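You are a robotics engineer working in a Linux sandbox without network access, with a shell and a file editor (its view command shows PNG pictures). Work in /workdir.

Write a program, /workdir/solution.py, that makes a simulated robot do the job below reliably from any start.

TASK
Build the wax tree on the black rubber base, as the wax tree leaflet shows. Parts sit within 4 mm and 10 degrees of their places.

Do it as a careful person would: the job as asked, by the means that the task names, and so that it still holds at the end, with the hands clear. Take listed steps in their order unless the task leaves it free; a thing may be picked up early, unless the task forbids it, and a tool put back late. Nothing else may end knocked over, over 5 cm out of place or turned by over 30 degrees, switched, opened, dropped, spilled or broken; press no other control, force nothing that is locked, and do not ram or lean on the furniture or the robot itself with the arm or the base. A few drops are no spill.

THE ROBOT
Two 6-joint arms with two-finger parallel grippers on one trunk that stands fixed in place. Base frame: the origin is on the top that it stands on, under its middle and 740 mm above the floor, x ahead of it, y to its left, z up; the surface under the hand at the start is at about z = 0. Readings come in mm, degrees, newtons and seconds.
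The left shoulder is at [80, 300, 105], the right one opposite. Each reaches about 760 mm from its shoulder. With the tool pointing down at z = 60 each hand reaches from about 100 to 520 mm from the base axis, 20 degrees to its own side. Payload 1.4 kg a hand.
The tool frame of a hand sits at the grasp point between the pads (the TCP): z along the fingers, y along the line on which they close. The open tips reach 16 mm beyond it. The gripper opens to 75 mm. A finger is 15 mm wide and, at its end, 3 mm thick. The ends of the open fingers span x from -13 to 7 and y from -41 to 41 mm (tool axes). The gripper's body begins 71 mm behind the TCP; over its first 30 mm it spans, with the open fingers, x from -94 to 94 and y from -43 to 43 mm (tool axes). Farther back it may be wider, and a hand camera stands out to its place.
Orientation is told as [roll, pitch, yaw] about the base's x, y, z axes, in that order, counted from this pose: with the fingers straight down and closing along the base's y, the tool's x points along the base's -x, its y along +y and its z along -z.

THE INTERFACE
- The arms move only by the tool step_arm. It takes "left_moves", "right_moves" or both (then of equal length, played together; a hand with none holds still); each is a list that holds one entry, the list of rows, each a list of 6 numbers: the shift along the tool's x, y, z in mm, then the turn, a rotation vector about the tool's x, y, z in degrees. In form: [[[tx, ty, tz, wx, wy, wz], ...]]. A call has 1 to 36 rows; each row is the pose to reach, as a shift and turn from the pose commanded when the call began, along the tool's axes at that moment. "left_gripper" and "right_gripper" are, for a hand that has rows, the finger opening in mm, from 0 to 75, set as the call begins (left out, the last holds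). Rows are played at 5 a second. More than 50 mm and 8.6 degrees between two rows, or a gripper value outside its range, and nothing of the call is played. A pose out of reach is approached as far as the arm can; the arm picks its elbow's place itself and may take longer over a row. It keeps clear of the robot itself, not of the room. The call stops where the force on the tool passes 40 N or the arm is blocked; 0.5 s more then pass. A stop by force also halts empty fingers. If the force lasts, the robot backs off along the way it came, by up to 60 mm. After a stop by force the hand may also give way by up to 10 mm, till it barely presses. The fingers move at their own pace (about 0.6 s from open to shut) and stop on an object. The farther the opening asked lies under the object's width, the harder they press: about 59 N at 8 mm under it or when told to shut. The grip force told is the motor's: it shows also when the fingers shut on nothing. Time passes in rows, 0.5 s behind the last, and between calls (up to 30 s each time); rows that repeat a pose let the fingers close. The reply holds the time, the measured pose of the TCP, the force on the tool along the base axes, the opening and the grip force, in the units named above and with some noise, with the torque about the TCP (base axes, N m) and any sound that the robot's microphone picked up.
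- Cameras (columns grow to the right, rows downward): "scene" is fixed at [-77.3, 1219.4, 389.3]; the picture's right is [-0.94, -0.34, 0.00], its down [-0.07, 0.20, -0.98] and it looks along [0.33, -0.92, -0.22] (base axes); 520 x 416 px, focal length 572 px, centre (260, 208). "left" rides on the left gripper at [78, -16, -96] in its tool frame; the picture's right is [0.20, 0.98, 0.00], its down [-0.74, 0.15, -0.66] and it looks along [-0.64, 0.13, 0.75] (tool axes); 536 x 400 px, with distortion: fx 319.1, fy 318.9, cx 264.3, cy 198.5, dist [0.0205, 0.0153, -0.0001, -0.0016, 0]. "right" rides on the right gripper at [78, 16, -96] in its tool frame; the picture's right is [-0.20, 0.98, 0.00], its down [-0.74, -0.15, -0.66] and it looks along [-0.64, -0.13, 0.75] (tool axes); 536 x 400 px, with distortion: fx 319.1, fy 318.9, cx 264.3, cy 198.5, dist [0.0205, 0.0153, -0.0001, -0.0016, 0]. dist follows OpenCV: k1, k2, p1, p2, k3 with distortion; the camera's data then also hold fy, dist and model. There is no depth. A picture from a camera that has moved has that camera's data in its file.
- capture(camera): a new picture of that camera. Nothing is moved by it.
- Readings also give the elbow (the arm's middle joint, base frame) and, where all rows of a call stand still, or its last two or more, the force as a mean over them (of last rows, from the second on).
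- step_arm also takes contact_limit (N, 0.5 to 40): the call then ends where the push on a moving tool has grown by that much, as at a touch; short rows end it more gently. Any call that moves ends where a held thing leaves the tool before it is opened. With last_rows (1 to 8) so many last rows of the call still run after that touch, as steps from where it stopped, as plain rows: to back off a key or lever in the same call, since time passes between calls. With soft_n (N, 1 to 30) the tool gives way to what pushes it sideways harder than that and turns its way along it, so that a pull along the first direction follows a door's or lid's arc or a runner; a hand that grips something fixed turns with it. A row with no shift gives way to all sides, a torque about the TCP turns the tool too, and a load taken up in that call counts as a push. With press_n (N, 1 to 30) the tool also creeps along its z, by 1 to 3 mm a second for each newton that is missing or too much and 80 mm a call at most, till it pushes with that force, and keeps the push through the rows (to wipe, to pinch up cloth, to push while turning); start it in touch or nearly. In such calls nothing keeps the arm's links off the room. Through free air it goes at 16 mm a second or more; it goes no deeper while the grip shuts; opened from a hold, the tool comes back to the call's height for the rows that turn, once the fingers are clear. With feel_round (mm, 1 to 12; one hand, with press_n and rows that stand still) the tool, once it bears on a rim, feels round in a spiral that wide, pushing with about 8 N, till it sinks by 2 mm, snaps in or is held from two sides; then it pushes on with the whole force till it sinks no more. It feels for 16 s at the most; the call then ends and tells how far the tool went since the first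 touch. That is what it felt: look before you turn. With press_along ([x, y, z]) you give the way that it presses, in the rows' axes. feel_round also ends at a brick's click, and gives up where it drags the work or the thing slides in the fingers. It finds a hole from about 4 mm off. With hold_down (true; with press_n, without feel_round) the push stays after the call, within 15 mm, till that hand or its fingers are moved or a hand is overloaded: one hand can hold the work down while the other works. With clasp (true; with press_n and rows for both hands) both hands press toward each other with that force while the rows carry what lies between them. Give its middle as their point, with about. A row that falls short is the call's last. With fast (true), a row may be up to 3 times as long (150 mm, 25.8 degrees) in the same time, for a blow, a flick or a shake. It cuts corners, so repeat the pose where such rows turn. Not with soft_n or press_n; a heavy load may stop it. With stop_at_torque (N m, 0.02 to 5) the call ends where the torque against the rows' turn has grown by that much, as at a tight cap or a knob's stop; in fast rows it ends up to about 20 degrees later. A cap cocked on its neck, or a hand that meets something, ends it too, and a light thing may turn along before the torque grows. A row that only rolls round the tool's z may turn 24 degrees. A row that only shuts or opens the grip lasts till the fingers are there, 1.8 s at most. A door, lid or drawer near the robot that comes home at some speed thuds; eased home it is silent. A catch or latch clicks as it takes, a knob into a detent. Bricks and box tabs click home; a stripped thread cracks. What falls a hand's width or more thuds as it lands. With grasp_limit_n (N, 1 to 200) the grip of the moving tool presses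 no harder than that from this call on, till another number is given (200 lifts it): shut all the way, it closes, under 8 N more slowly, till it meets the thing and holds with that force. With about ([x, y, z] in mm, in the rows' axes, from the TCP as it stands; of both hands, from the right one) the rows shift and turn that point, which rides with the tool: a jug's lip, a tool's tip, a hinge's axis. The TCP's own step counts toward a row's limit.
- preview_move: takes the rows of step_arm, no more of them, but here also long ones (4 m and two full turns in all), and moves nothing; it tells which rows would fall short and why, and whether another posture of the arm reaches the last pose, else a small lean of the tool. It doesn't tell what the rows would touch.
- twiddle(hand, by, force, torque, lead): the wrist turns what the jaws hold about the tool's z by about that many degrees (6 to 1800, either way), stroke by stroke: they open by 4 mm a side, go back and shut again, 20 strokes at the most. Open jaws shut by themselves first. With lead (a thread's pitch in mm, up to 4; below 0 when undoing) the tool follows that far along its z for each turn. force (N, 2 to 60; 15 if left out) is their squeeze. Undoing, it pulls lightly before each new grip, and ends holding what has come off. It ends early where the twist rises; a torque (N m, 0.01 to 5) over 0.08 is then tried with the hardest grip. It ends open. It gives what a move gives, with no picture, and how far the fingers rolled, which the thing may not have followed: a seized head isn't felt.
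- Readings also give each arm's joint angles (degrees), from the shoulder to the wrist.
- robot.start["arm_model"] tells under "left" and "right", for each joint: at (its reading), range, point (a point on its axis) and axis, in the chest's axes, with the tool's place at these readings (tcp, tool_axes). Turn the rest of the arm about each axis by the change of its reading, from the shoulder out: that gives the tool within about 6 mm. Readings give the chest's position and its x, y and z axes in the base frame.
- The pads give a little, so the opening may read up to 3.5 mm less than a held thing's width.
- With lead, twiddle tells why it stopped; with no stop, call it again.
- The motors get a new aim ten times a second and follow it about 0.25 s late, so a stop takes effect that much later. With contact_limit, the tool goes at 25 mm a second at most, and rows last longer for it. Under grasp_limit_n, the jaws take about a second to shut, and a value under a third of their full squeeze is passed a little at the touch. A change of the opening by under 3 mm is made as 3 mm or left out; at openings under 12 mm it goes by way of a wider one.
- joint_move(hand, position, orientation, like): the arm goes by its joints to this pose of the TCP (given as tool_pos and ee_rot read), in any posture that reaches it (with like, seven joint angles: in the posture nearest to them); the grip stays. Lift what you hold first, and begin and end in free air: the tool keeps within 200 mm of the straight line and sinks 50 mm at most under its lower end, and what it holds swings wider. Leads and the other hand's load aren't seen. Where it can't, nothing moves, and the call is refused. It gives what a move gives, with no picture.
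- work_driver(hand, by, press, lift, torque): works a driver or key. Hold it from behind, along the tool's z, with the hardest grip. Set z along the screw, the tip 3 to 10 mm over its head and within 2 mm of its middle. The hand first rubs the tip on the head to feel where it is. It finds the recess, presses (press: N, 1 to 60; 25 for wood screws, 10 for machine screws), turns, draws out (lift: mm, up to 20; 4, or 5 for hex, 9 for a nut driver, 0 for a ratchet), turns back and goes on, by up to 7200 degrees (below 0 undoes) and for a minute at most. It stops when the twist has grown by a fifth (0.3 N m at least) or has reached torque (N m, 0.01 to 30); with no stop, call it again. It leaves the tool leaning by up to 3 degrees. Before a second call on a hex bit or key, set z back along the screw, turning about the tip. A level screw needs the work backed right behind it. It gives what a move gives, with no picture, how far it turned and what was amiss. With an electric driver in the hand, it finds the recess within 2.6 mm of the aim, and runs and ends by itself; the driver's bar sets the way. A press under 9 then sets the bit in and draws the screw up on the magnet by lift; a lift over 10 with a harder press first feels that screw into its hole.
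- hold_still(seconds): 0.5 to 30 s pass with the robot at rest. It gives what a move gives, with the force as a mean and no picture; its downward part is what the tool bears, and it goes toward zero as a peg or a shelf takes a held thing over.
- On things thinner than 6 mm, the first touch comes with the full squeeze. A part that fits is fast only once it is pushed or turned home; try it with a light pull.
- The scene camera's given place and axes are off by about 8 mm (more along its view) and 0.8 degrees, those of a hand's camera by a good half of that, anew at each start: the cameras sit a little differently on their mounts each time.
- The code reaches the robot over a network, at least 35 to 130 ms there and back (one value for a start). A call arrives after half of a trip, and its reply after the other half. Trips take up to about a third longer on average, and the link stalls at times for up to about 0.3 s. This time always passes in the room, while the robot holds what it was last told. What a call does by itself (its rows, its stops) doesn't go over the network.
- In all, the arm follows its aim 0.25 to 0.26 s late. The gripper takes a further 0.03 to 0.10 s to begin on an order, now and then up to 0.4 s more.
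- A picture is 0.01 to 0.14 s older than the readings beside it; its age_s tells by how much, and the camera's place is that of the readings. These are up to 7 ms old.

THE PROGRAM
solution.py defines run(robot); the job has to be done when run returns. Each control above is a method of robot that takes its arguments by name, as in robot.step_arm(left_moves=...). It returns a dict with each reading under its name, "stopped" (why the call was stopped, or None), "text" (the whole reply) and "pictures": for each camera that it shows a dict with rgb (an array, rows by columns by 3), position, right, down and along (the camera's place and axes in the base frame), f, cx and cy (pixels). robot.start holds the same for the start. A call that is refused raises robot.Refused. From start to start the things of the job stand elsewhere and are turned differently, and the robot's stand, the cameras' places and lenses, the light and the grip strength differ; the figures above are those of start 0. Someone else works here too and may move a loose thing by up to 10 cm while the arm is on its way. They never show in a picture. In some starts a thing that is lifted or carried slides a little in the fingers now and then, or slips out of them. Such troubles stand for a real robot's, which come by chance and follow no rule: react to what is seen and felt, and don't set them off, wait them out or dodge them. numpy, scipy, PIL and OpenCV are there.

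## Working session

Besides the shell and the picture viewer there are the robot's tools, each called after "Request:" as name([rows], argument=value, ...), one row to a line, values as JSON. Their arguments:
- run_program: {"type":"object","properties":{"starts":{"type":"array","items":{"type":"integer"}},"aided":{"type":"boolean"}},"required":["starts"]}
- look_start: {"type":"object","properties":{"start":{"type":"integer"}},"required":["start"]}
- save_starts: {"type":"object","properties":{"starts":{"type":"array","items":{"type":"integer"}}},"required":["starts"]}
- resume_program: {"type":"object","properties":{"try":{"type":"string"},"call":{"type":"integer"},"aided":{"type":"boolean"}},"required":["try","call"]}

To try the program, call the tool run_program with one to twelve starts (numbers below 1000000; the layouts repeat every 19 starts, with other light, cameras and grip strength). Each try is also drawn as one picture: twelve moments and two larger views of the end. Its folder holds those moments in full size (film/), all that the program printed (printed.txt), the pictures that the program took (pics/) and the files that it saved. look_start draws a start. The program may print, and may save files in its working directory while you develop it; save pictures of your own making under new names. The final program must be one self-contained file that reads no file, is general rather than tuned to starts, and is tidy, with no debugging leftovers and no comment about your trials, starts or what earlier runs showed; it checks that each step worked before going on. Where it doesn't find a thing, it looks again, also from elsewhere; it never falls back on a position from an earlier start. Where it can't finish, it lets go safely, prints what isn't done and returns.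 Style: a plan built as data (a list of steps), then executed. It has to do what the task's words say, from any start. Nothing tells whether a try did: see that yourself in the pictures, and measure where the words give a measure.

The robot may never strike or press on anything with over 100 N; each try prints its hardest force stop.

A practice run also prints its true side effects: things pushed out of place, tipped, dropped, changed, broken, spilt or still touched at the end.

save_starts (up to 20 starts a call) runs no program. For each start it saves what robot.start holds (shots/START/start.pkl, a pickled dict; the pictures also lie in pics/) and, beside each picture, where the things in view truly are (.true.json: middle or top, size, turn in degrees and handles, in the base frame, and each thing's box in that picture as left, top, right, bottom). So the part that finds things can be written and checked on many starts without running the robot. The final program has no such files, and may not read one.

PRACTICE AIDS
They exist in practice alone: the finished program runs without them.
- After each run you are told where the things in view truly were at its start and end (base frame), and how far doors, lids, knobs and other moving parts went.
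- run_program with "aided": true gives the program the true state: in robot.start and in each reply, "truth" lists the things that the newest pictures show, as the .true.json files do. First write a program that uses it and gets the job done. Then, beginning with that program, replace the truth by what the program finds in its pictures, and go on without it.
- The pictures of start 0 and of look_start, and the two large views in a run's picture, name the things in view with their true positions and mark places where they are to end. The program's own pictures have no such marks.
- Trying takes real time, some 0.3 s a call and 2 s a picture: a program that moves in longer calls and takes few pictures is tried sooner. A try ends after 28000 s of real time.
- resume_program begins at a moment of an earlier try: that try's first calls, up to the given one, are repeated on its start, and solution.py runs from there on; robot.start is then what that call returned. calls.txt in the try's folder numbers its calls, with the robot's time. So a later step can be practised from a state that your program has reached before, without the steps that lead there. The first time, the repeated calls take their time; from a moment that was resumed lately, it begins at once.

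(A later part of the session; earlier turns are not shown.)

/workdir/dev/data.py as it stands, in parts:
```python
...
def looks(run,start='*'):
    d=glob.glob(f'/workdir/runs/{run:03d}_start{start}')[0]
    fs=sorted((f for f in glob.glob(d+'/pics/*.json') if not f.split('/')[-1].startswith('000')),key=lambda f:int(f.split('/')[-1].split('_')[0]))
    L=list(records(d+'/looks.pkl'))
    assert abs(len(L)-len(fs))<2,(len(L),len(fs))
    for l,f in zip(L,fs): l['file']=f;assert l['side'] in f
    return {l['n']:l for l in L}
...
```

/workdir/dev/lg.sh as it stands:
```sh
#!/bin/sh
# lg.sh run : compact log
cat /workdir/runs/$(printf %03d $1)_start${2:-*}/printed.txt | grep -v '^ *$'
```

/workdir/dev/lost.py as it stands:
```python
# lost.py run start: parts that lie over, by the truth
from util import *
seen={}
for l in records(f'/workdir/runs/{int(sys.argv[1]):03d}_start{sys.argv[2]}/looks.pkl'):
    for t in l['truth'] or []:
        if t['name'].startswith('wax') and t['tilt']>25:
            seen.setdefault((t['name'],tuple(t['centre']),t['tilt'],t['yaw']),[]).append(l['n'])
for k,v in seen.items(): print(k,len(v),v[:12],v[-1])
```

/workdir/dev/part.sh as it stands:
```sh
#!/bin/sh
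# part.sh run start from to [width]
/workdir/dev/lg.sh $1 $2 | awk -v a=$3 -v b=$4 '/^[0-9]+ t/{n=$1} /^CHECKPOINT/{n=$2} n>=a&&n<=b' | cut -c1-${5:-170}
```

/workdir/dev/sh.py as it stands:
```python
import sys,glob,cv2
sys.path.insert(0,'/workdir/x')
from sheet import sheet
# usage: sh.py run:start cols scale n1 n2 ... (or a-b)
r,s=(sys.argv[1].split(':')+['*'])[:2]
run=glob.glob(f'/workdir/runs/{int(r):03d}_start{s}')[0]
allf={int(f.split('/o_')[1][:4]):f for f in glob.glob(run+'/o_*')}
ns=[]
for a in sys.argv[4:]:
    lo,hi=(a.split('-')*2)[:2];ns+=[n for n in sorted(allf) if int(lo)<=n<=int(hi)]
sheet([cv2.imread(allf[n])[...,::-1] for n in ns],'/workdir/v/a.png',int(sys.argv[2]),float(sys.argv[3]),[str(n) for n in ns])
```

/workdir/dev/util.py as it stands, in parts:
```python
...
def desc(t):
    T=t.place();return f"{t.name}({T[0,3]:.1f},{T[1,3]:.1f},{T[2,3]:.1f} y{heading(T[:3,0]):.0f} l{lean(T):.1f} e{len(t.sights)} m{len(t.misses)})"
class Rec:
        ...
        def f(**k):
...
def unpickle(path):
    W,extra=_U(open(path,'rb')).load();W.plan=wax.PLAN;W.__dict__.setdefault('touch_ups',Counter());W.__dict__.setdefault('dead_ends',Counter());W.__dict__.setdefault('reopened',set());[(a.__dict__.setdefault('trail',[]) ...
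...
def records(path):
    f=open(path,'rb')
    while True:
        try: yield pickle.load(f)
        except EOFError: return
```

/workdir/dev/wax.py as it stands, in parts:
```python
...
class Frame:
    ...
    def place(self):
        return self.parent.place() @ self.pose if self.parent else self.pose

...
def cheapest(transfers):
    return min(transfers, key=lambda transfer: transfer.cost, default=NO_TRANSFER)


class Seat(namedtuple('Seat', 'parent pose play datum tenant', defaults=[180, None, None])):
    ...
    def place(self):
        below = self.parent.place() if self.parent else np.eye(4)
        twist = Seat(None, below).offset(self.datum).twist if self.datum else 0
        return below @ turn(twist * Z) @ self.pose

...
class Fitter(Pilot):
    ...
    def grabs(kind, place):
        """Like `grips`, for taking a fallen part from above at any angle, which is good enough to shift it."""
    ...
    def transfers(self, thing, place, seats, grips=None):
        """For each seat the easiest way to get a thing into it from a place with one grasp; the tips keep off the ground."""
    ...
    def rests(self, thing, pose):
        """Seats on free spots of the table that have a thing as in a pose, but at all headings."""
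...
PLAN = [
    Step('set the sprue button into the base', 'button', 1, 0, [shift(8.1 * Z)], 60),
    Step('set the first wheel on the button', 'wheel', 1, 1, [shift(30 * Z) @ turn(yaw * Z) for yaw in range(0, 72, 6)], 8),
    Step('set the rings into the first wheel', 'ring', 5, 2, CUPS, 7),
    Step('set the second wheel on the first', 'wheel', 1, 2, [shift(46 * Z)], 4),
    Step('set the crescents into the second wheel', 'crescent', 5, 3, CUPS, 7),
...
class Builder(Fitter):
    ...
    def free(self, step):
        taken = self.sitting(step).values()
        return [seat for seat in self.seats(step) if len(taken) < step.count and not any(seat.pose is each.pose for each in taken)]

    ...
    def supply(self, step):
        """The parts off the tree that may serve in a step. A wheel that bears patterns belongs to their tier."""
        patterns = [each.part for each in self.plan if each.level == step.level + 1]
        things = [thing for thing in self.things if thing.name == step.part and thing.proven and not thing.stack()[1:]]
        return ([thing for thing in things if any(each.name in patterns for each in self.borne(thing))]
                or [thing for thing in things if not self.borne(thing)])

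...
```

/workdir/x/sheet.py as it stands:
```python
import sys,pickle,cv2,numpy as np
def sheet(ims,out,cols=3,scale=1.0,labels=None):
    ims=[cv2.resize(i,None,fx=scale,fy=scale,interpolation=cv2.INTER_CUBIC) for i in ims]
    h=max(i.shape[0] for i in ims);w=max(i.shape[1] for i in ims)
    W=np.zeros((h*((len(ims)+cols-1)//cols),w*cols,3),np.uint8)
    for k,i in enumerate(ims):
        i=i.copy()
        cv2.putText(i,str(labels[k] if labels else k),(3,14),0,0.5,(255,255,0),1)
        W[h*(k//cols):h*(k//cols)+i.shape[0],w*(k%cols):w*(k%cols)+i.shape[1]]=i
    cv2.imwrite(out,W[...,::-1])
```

View /workdir/v/a.png

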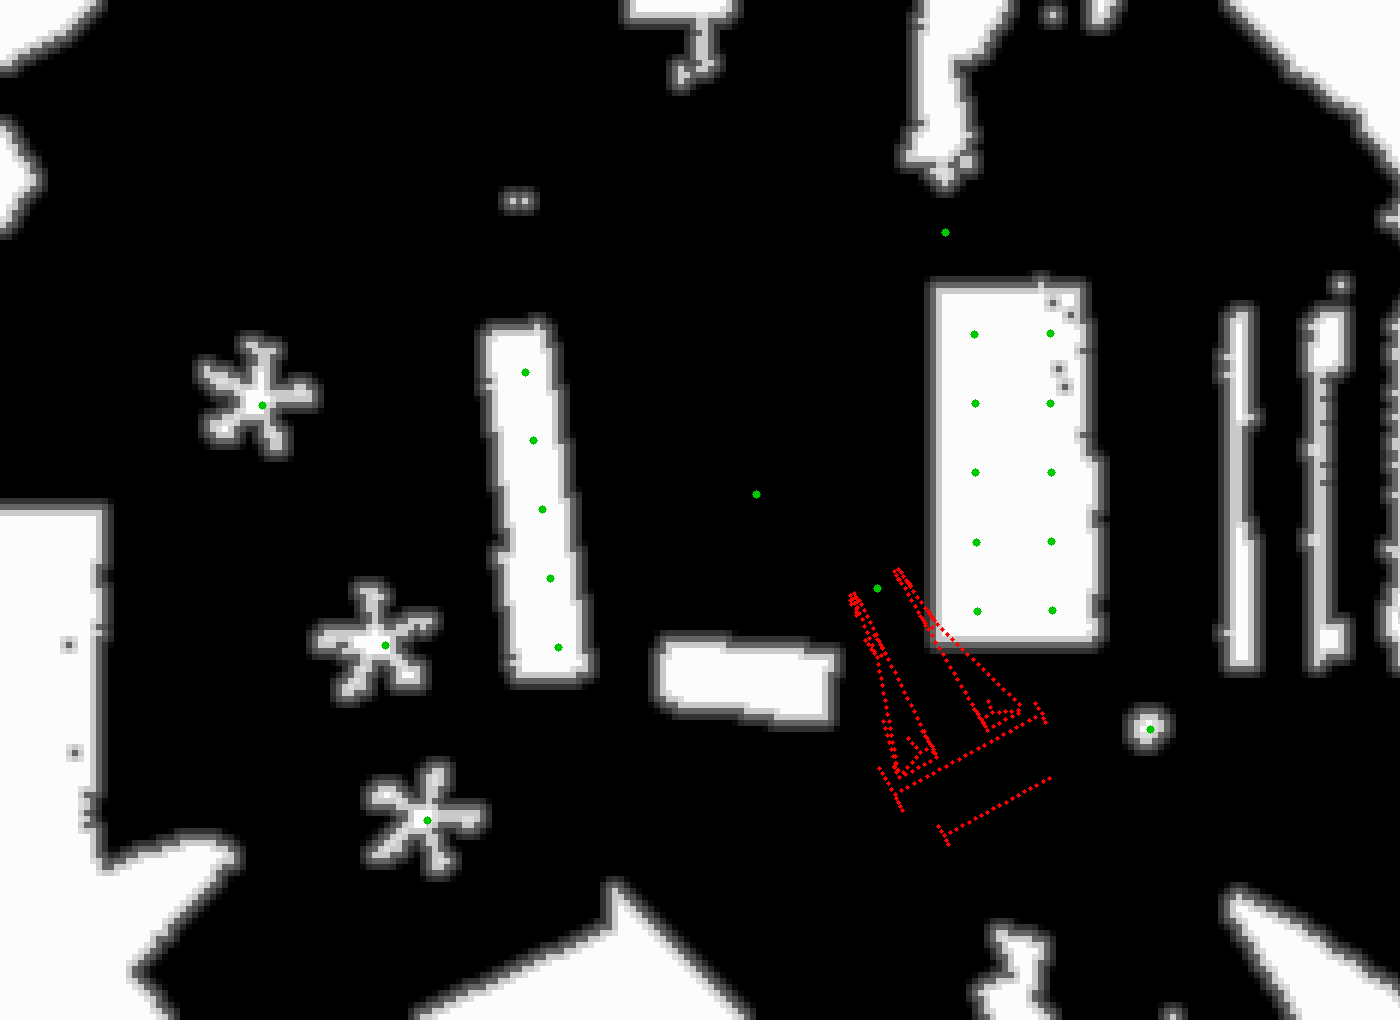

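```bash
cd /workdir && sh dev/lg.sh 30 53 | grep -E '^(PICK|choose|in hand|Trying)|DROP' | awk '/DROP.*crescent/{f=1} f' | head -44 | cut -c1-130; python3 dev/lost.py 30 53 | head
```

```text
   !! DROP 454 crescent [ 209.67 -182.85   89.61]
Trying again: dropped on purpose.
choose cost 71 relay 1.9 s
PICK 460 right crescent(214.1,-178.5,1.3 y-44 l68.3 e2 m0) width 32.714893851593644 tilt 65
Trying again: the right hand does not come to rest at its goal.
choose cost 94 relay 1.5 s
PICK 484 right crescent(214.3,-178.7,2.4 y-46 l70.0 e3 m0) width 22.322420192458935 tilt -92
Trying again: the right hand does not come to rest at its goal.
choose cost 96 relay 1.3 s
PICK 502 right crescent(214.2,-178.8,2.1 y-46 l69.8 e4 m0) width 28.911190202059007 tilt 65
Trying again: the right hand does not come to rest at its goal.
choose cost 117 relay 1.6 s
PICK 523 right crescent(213.7,-177.5,2.5 y-45 l69.2 e4 m0) width 32.71644236394522 tilt -69
Trying again: the right hand does not come to rest at its goal.
choose cost 121 relay 2.0 s
PICK 541 right crescent(214.0,-177.0,2.3 y-45 l69.0 e5 m0) width 18.28761141841119 tilt 56
Trying again: the right hand does not come to rest at its goal.
choose cost 137 relay 2.0 s
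PICK 558 right crescent(213.3,-177.0,2.4 y-46 l69.0 e6 m0) width 23.328651637117964 tilt 62
Trying again: the right hand does not come to rest at its goal.
choose cost 141 relay 1.8 s
PICK 575 right crescent(213.2,-176.7,2.4 y-46 l69.1 e6 m0) width 22.36224128911246 tilt -91
Trying again: the right hand does not come to rest at its goal.
choose cost 141 relay 1.8 s
PICK 592 left crescent(213.1,-176.5,1.9 y-46 l69.2 e6 m0) width 20.766916880675552 tilt 98
Trying again: the left hand does not come to rest at its goal.
choose cost 157 relay 1.6 s
PICK 621 right crescent(213.1,-176.6,2.0 y-46 l69.2 e8 m0) width 32.28332988291055 tilt 72
Trying again: the crescent is not in sight.
choose cost 165 relay 2.3 s
PICK 631 right crescent(213.2,-176.5,2.0 y-46 l69.2 e9 m0) width 19.664111266214604 tilt -50
Trying again: the right arm fell short.
choose cost 177 relay 1.8 s
PICK 641 left crescent(213.1,-176.4,2.0 y-46 l69.2 e10 m0) width 20.741629544824917 tilt 98
Trying again: the left arm does not reach that far.
choose cost 179 relay 1.8 s
PICK 652 right crescent(213.0,-175.6,1.9 y-53 l70.3 e10 m0) width 28.526587141157243 tilt 80
Trying again: the right hand does not come to rest at its goal.
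choose cost 130 relay 1.7 s
PICK 672 right crescent(212.4,-175.6,1.9 y-54 l71.7 e11 m0) width 20.572672541036326 tilt 59
Trying again: the right hand does not come to rest at its goal.
choose cost 198 relay 1.6 s
PICK 689 right crescent(212.2,-175.7,1.9 y-55 l72.0 e11 m0) width 22.56832194266613 tilt -94
Trying again: the right hand does not come to rest at its goal.
('wax crescent pattern', (208.0, -187.0, 7.0), 69, -46.0) 10 [456, 458, 460, 463, 465, 467, 469, 471, 473, 475] 475
('wax crescent pattern', (208.0, -187.0, 7.0), 69, -45.0) 84 [477, 479, 481, 482, 484, 487, 489, 491, 493, 495, 497, 499] 647
('wax crescent pattern', (208.0, -186.0, 6.0), 72, -54.0) 1 [649] 649
('wax crescent pattern', (207.0, -186.0, 6.0), 72, -54.0) 8 [651, 652, 657, 659, 661, 663, 665, 667] 667
('wax crescent pattern', (207.0, -186.0, 6.0), 71, -54.0) 83 [669, 670, 672, 674, 676, 678, 680, 682, 684, 686, 687, 689] 829
('wax crescent pattern', (206.0, -187.0, 3.0), 90, -70.0) 52 [831, 833, 834, 838, 841, 843, 845, 847, 849, 851, 853, 854] 932
```

```bash
cd /workdir && sh dev/part.sh 30 53 456 482 120 | grep -v -E '^(TREE|CHECK)';  python3 dev/sh.py 30:53 3 0.55 458 465 471 493 550 600
```

```text
456 t564.9 look l dr0.94/16/1
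      grip (0,) 0.0 0.0
458 t566.6 look r wh0.98/122/4 wh0.85/54/1 ba0.96/76/0 cr0.96/69/14 cr0.98/51/3 st0.91/70/21 cr1.00/53/3 cr1.00/48/3 ri0
      glide right [ 46. -32. 126.  76.   0.   0.] err [ 0.21  0.01 -0.1   0.46 -0.2  -0.  ] [ 139. -213.  127.] F [ 0.4 
460 t571.3 look r ba1.00/54/1 wh0.91/46/1 cr1.00/50/4 st0.96/54/7 ri0.94/47/2 ri0.76/21/1 ri0.92/26/2 cr0.96/46/2
choose cost 71 relay 1.9 s
PICK 460 right crescent(214.1,-178.5,1.3 y-44 l68.3 e2 m0) width 32.714893851593644 tilt 65
      glide right [ 28. -27. 122.  70.   6.  36.] err [ 0.23  0.04 -0.2  -0.36 -0.12 -0.11] [ 191. -177.  141.] F [ 0.  
      glide right [ 11. -25. 137.  67.  14.  89.] err [ 0.38  0.36 -0.01 -0.25  0.04  0.03] [ 200. -187.   83.] F [ 1.4 
463 t581.2 look r st0.93/54/10 cr1.00/75/5 cr0.90/77/2 cr1.00/42/9 cr1.00/53/1
      glide right [ 11. -24. 144.  58.  15.  90.] err [ 0.29  0.08  0.14  0.25 -0.23  0.25] [ 197. -187.   50.] F [1.4 0
465 t583.1 look r st0.84/57/13 cr0.89/93/1 cr1.00/78/2 cr0.84/45/5 cr1.00/46/0
      glide right [ 11. -21. 149.  50.  15.  90.] err [ 0.31 -0.42 -0.53  1.61  0.59  0.28] [ 196. -185.   27.] F [-0.8 
467 t584.9 look r 0.93/69/34 st0.93/69/8 cr0.78/103/1 cr1.00/85/2 cr0.94/32/2
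      error [ 9.47 -1.48 -4.65  0.01 -2.03 -0.03]
      nudge [ 0.    2.28 -0.   -1.97 -1.11 -1.07] got [ 0.01  1.31 -0.41 -0.2   0.21 -1.31]
469 t586.7 look r st0.93/71/3 cr0.73/107/2 cr1.00/83/1 cr1.00/23/2
      error [ 8.53 -2.72 -4.19 -0.14 -2.17 -0.41]
      nudge [ 0.    1.7   0.   -1.52 -1.44 -0.52] got [-0.09  1.   -0.37 -0.19  0.21 -1.09]
471 t588.4 look r st0.92/75/3 cr0.74/110/2 cr1.00/89/4 cr1.00/25/4
      error [ 7.71 -3.56 -3.77 -0.3  -2.29 -0.71]
      nudge [ 0.   -2.31  2.12 -2.46 -1.64  2.24] got [ 0.16 -2.9   1.6  -1.01 -0.12  2.11]
473 t590.2 look r st0.94/71/4 cr0.76/106/1 cr1.00/90/2 cr1.00/26/2
      error [ 7.24 -3.33 -3.76 -0.37 -1.48 -0.07]
      nudge [ 0.    1.4  -0.   -1.08 -1.55  0.  ] got [ 0.13  0.49 -0.19  0.01  0.   -0.02]
475 t591.9 look r st0.95/75/4 cr0.74/106/1 cr1.00/95/6 cr1.00/27/4
      error [ 6.75 -3.59 -3.61 -0.35 -1.6  -0.06]
      nudge [ 0.    1.26 -0.   -1.07 -1.61 -0.67] got [-0.03  0.51 -0.21  0.02  0.18 -0.66]
477 t593.7 look r st0.93/80/3 cr0.75/106/1 cr1.00/96/7 cr1.00/24/4
      error [ 6.69 -3.98 -3.51 -0.45 -1.68 -0.26]
      nudge [ 0.    1.09 -0.   -0.88 -1.73  0.  ] got [ 0.01  0.22 -0.11  0.07  0.02 -0.01]
479 t595.4 look r st0.96/77/3 cr0.74/106/1 cr1.00/91/8 cr0.96/27/5
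      error [ 6.48 -4.09 -3.47 -0.47 -1.76 -0.25]
      nudge [ 0.    1.03 -0.   -0.82 -1.76  0.  ] got [-0.01  0.19 -0.1   0.01  0.01  0.02]
481 t597.2 look r st0.95/78/2 cr0.78/107/1 cr0.99/84/8 cr0.96/25/4
Trying again: the right hand does not come to rest at its goal.
482 t597.2 look l dr1.00/16/1
      glide right [ 11. -25. 141.  62.  16.  89.] err [-0.08 -0.02 -0.25 -0.06  0.26 -0.03] [ 198. -183.   70.] F [-0.9 
```

View /workdir/v/a.png

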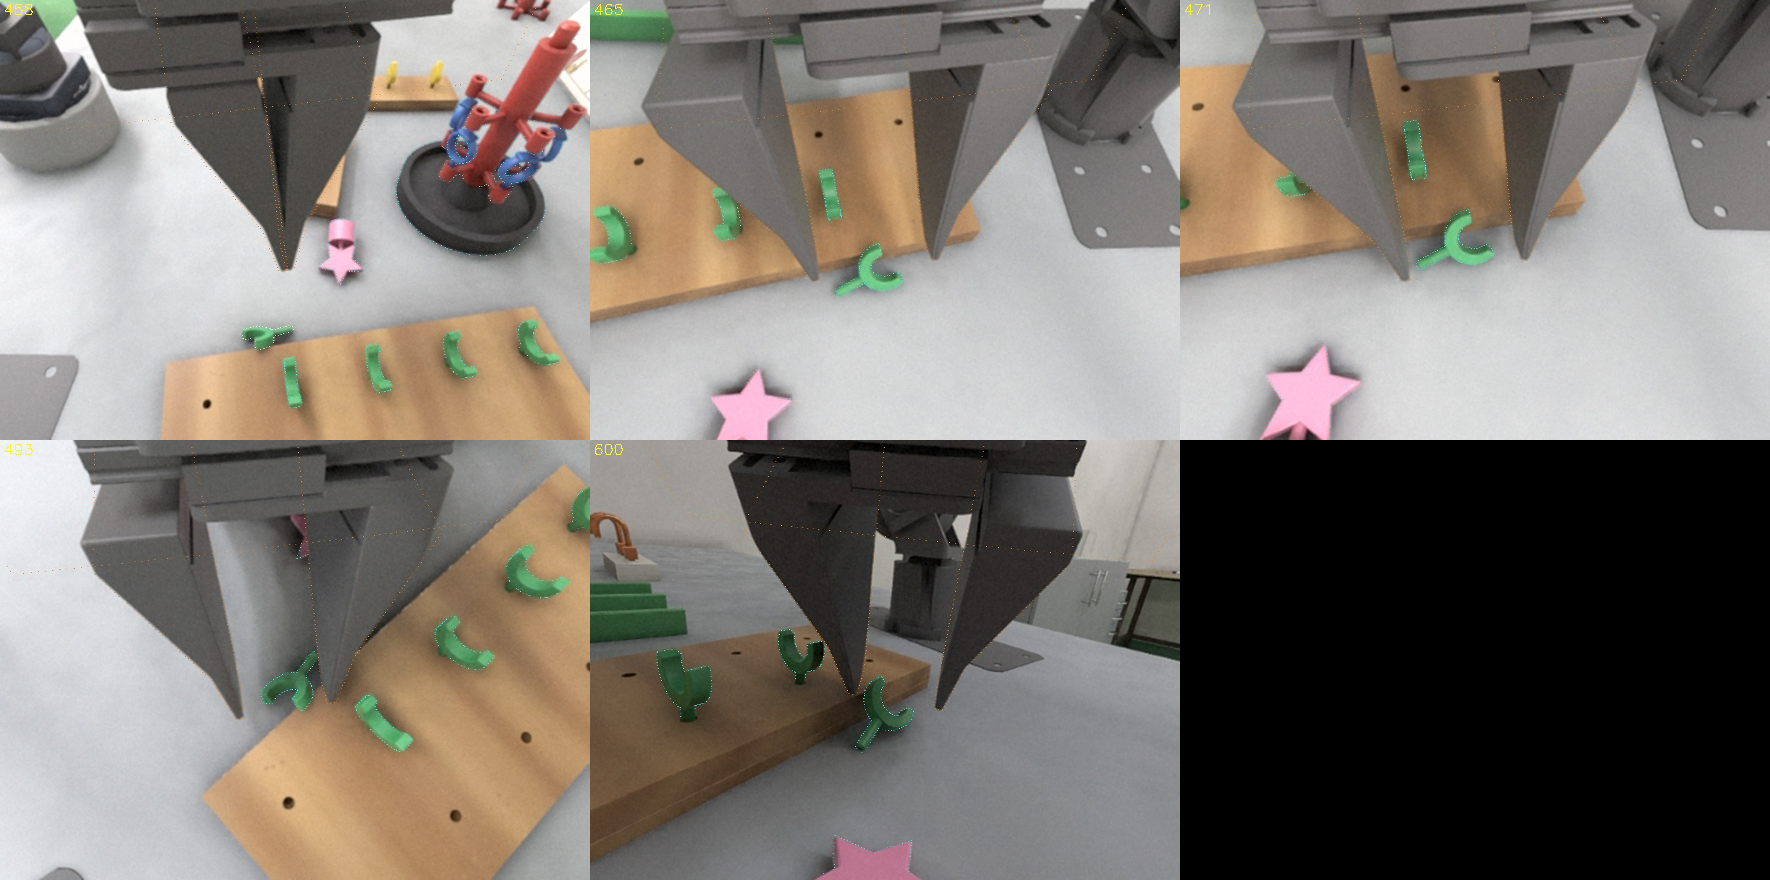

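```bash
cd /workdir && sh dev/lg.sh 30 46 | grep -E '^(PICK|choose|in hand|Trying)|DROP|NEW' | awk '/DROP.*star/{f=1} f' | head -14 | sed 's/look.*NEW/NEW/' | cut -c1-130; python3 dev/lost.py 30 46 | grep star; sh dev/lg.sh 30 51 | grep -E '^(PICK|choose|in hand|Trying)|DROP|NEW|LOST' | awk '/DROP.*wheel/{f=1} f' | head -24 | sed 's/look.*NEW/NEW/; s/look.*LOST/LOST/' | cut -c1-160; python3 dev/lost.py 30 51 | grep wheel; sh dev/lg.sh 30 50 | grep -E '^(PICK|choose|in hand|Trying)|DROP' | awk '/DROP.*ring/{f=1} f' | head -20 | cut -c1-130; python3 dev/lost.py 30 50 | cut -c1-120
```

```text
   !! DROP 1208 star [218.46 394.36 101.61]
Trying again: dropped on purpose.
1214 t1714.6 NEW ['star(207.3,416.0,6.2 y107 l64.5 e1 m0)']
choose cost inf  1.3 s
Trying again: no way is seen to set the star on top.
choose cost inf  1.2 s
Trying again: no way is seen to set the star on top.
choose cost inf  1.2 s
Trying again: no way is seen to set the star on top.
('wax star pattern', (237.0, 428.0, 17.0), 70, 111.0) 9 [1212, 1214, 1216, 1217, 1218, 1219, 1220, 1221, 1222] 1222
   !! DROP 88 wheel [370.55 152.49  79.26]
Trying again: dropped on purpose.
choose cost 5  4.7 s
PICK 92 left wheel(226.8,326.5,-0.0 y26 l0.1 e2 m0) width 19 tilt 20
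in hand [-0.33  0.32 -0.68  1.01  0.28  1.95]
choose cost 13  0.3 s
PICK 145 right ring(270.3,-154.9,5.1 y92 l0.4 e4 m0) width 6 tilt 35
in hand [-0.01  0.08 -0.88 -0.34 -1.55  0.25]
choose cost 12  0.2 s
PICK 176 left ring(178.4,-159.7,5.0 y93 l0.0 e5 m0) width 6 tilt 30
in hand [-0.62 -0.04  0.98  0.33 -0.52  1.82]
choose cost 12  0.1 s
PICK 228 left ring(132.1,-162.1,5.0 y93 l0.4 e5 m0) width 6 tilt 25
in hand [-1.    0.03 -0.68 -0.8   0.1  -0.05]
choose cost 13  0.0 s
PICK 275 left ring(224.2,-157.4,5.1 y92 l0.2 e10 m0) width 6 tilt 30
in hand [ 1.28 -0.01  1.03  0.6  -0.4   1.93]
choose cost 11  0.0 s
PICK 320 right ring(315.7,-153.2,5.0 y93 l0.4 e9 m0) width 6 tilt 30
in hand [-0.09 -0.04  0.24  0.61 -1.31  0.92]
choose cost 13  0.1 s
PICK 363 left wheel(140.3,198.6,0.0 y61 l0.2 e3 m0) width 19 tilt 5
in hand [-0.18 -0.06  0.07 -0.52 -0.39  0.08]
choose cost 14  0.2 s
   !! DROP 207 ring [ 312.55 -193.28   85.9 ]
Trying again: dropped on purpose.
choose cost 10  0.1 s
PICK 242 right ring(265.2,-266.0,5.0 y115 l0.2 e9 m0) width 6 tilt 25
in hand [-0.31 -0.04  1.01  0.74 -0.22 -0.12]
choose cost 10  0.0 s
PICK 308 right ring(348.8,-228.6,5.0 y114 l0.3 e12 m0) width 6 tilt 25
in hand [-0.38 -0.41 -0.85 -0.34 -0.61  0.41]
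choose cost 10  0.0 s
PICK 384 right ring(390.7,-209.8,4.9 y114 l0.4 e12 m0) width 6 tilt 25
in hand [-0.47 -0.25  0.69 -0.18 -0.6  -1.24]
choose cost 78  0.0 s
PICK 428 right ring(335.0,-190.4,4.9 y32 l0.1 e2 m0) width 22 tilt 50
in hand [-0.28  0.04 -0.01  1.15  1.22  1.61]
PICK 465 right ring(327.5,-21.8,30.8 y72 l2.3 e5 m0) width 22 tilt 60
in hand [ 1.03 -0.13  0.64 -0.52 -0.37 -1.3 ]
Trying again: the ring is not where it should be.
choose cost 47  2.3 s
PICK 513 right ring(267.6,-150.9,3.4 y-112 l88.0 e2 m0) width 22 tilt 57
in hand [ 0.98 -1.16 -0.18 -2.53 -0.5  -1.54]
('wax ring pattern', (331.0, -192.0, 33.0), 180, -149.0) 119 [209, 211, 213, 215, 217, 219, 222, 224, 226, 228, 230, 232
('wax ring pattern', (332.0, -191.0, 33.0), 177, -149.0) 1 [438] 438
('wax ring pattern', (332.0, -191.0, 89.0), 177, -149.0) 1 [440] 440
('wax ring pattern', (314.0, -18.0, 125.0), 175, -106.0) 3 [443, 445, 446] 446
('wax ring pattern', (314.0, -20.0, 89.0), 175, -106.0) 2 [448, 449] 449
('wax ring pattern', (314.0, -19.0, 86.0), 176, -107.0) 2 [451, 452] 452
('wax ring pattern', (314.0, -19.0, 81.0), 176, -107.0) 2 [454, 455] 455
('wax ring pattern', (314.0, -20.0, 78.0), 175, -107.0) 2 [457, 458] 458
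('wax ring pattern', (323.0, -22.0, 62.0), 180, -107.0) 9 [461, 462, 464, 465, 467, 469, 471, 473, 475] 475
('wax ring pattern', (322.0, -21.0, 63.0), 176, -110.0) 1 [477] 477
('wax ring pattern', (322.0, -21.0, 117.0), 179, -110.0) 1 [480] 480
('wax ring pattern', (313.0, -17.0, 128.0), 176, -110.0) 3 [482, 484, 485] 485
('wax ring pattern', (313.0, -17.0, 92.0), 175, -110.0) 2 [487, 488] 488
('wax ring pattern', (313.0, -19.0, 88.0), 175, -112.0) 2 [490, 491] 491
('wax ring pattern', (313.0, -19.0, 88.0), 174, -110.0) 2 [493, 494] 494
('wax ring pattern', (314.0, -22.0, 84.0), 173, -110.0) 3 [496, 497, 498] 498
('wax ring pattern', (314.0, -22.0, 130.0), 173, -110.0) 1 [501] 501
('wax ring pattern', (233.0, -143.0, 70.0), 120, -115.0) 1 [504] 504
('wax ring pattern', (242.0, -144.0, 3.0), 86, -110.0) 7 [509, 511, 513, 516, 518, 520, 522] 522
('wax ring pattern', (242.0, -142.0, 3.0), 86, -110.0) 1 [524] 524
('wax ring pattern', (242.0, -143.0, 58.0), 86, -110.0) 1 [526] 526
('wax crescent pattern', (179.0, -214.0, 148.0), 26, -162.0) 1 [700] 700
('wax crescent pattern', (180.0, -214.0, 145.0), 28, -162.0) 1 [702] 702
('wax crescent pattern', (192.0, -257.0, 158.0), 27, -163.0) 1 [702] 702
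('wax crescent pattern', (213.0, -343.0, 181.0), 27, -163.0) 1 [702] 702
('wax crescent pattern', (183.0, -215.0, 140.0), 33, -162.0) 1 [704] 704
('wax crescent pattern', (193.0, -257.0, 154.0), 32, -163.0) 1 [704] 704
('wax crescent pattern', (211.0, -343.0, 183.0), 31, -163.0) 1 [704] 704
('wax crescent pattern', (114.0, -327.0, 3.0), 90, -33.0) 359 [707, 710, 712, 714, 717, 720, 722, 724, 726, 728, 730, 73
('wax crescent pattern', (112.0, -276.0, 3.0), 90, 150.0) 359 [707, 710, 712, 714, 717, 720, 722, 724, 726, 728, 730, 73
('wax crescent pattern', (224.0, -496.0, 3.0), 90, 69.0) 134 [707, 710, 712, 714, 717, 720, 722, 724, 726, 728, 730, 732
('wax crescent pattern', (224.0, -497.0, 57.0), 90, 69.0) 1 [981] 981
('wax crescent pattern', (320.0, -303.0, 47.0), 89, 8.0) 1 [985] 985
('wax crescent pattern', (322.0, -304.0, 3.0), 90, 8.0) 20 [990, 992, 995, 997, 999, 1001, 1003, 1006, 1008, 1010, 1012,
('wax crescent pattern', (322.0, -304.0, 3.0), 90, 9.0) 1 [1032] 1032
('wax crescent pattern', (322.0, -304.0, 60.0), 90, 9.0) 1 [1034] 1034
```

```bash
cd /workdir && python3 - <<'E'
import sys;sys.path.insert(0,'/workdir/dev')
from util import *
import glob
seen={}
for l in records('/workdir/runs/030_start51/looks.pkl'):
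    for t in l['truth'] or []:
        if 'wheel' in t['name'] and t['centre'][1]>100: seen.setdefault((tuple(t['centre']),t['tilt'],t['yaw']),[]).append(l['n'])
for k,v in seen.items(): print(k,len(v),v[:8],v[-8:])
fs=[glob.glob(f'/workdir/runs/030_start{s}/o_{n:04d}*')[0] for s,n in[(46,1214),(46,1216),(46,1217),(51,91),(51,92)]]
sheet([cv2.imread(f)[...,::-1] for f in fs],'/workdir/v/a.png',3,.55,[f[-22:] for f in fs])
E
```

```text
((140.0, 201.0, 29.0), 0, -47.0) 195 [2, 4, 6, 8, 10, 12, 14, 17] [362, 363, 367, 369, 371, 373, 375, 377]
((232.0, 328.0, 29.0), 0, 63.0) 49 [2, 4, 6, 8, 10, 12, 14, 17] [85, 87, 91, 92, 94, 96, 98, 100]
((384.0, 316.0, 29.0), 0, 95.0) 42 [2, 4, 6, 8, 10, 12, 14, 17] [70, 72, 73, 77, 79, 81, 83, 85]
((383.0, 316.0, 82.0), 0, 95.0) 1 [87] [87]
((373.0, 159.0, 37.0), 19, 25.0) 423 [91, 92, 94, 96, 98, 100, 102, 104] [926, 927, 928, 929, 930, 931, 932, 933]
((231.0, 328.0, 29.0), 0, 63.0) 1 [102] [102]
((232.0, 328.0, 84.0), 0, 63.0) 1 [104] [104]
((141.0, 201.0, 29.0), 0, -47.0) 1 [379] [379]
((141.0, 201.0, 83.0), 0, -47.0) 1 [381] [381]
```

View /workdir/v/a.png

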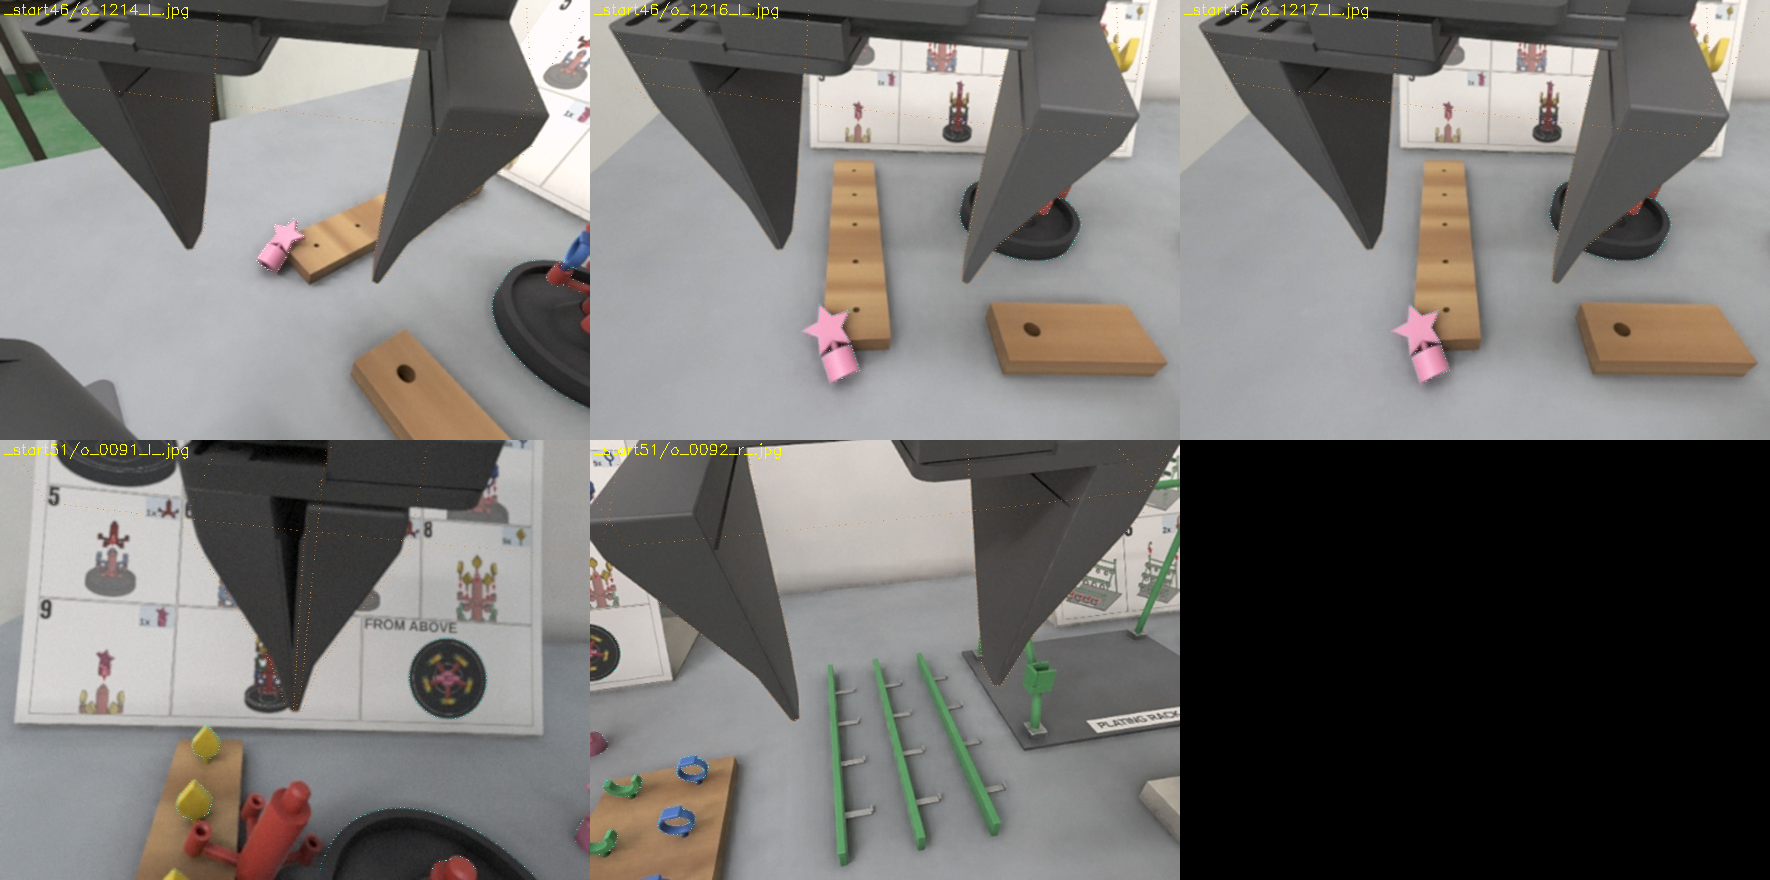

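```bash
cd /workdir && cp -r src src_030 && cat > dev/t7.py <<'E'
from util import *
W,_=unpickle('/workdir/runs/030_start46/ck_1216.pkl')
t=W.supply(PLAN[7])[0];P=t.place();print(desc(t),P)
seats=W.free(PLAN[7])
print([x.cost for x in W.transfers(t,P,seats)])
f=W.transfers(t,P,W.rests(t,P),W.grabs(t.kind,P));print(np.array([x.cost for x in f]))
print(np.array([cheapest(W.transfers(t,x.seat.pose,seats)).cost for x in f if x.seat]))
E
OMP_NUM_THREADS=1 python3 dev/t7.py; cat dev/ed.py
```

```text
star(207.0,414.8,7.8 y107 l65.5 e2 m0) [[ -0.28  -0.49   0.82 207.04]
 [  0.91   0.13   0.39 414.81]
 [ -0.3    0.86   0.41   7.83]
 [  0.     0.     0.     1.  ]]
[inf, inf, inf, inf, inf]
[ 9.01  8.97  8.96  9.03  8.82  8.84 10.99 11.78 12.4   9.54  8.73  9.05 10.75 10.65 10.6  10.64 10.82 10.25 11.92 14.66 15.11 12.46 11.05 10.89  8.17  8.29  8.3   8.26  8.04  7.76  8.94 10.06 10.3
 10.15  8.35  7.87 18.   15.59 15.38 15.38 17.35 21.48 19.35 26.99 24.7  21.23 17.78 22.61]
[inf inf inf inf inf inf inf inf inf inf inf inf inf inf inf inf inf inf inf inf inf inf inf inf inf inf inf inf inf inf inf inf inf inf inf inf inf inf inf inf inf inf inf inf inf inf inf inf]
def ed(f,*pairs):
    f='/workdir/src/'+[x for x in __import__('os').listdir('/workdir/src') if x.startswith(f)][0]
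    s=open(f).read()
    for a,b in zip(pairs[::2],pairs[1::2]):
        assert s.count(a)==1,(f,s.count(a),a)
        s=s.replace(a,b)
    open(f,'w').write(s)
```

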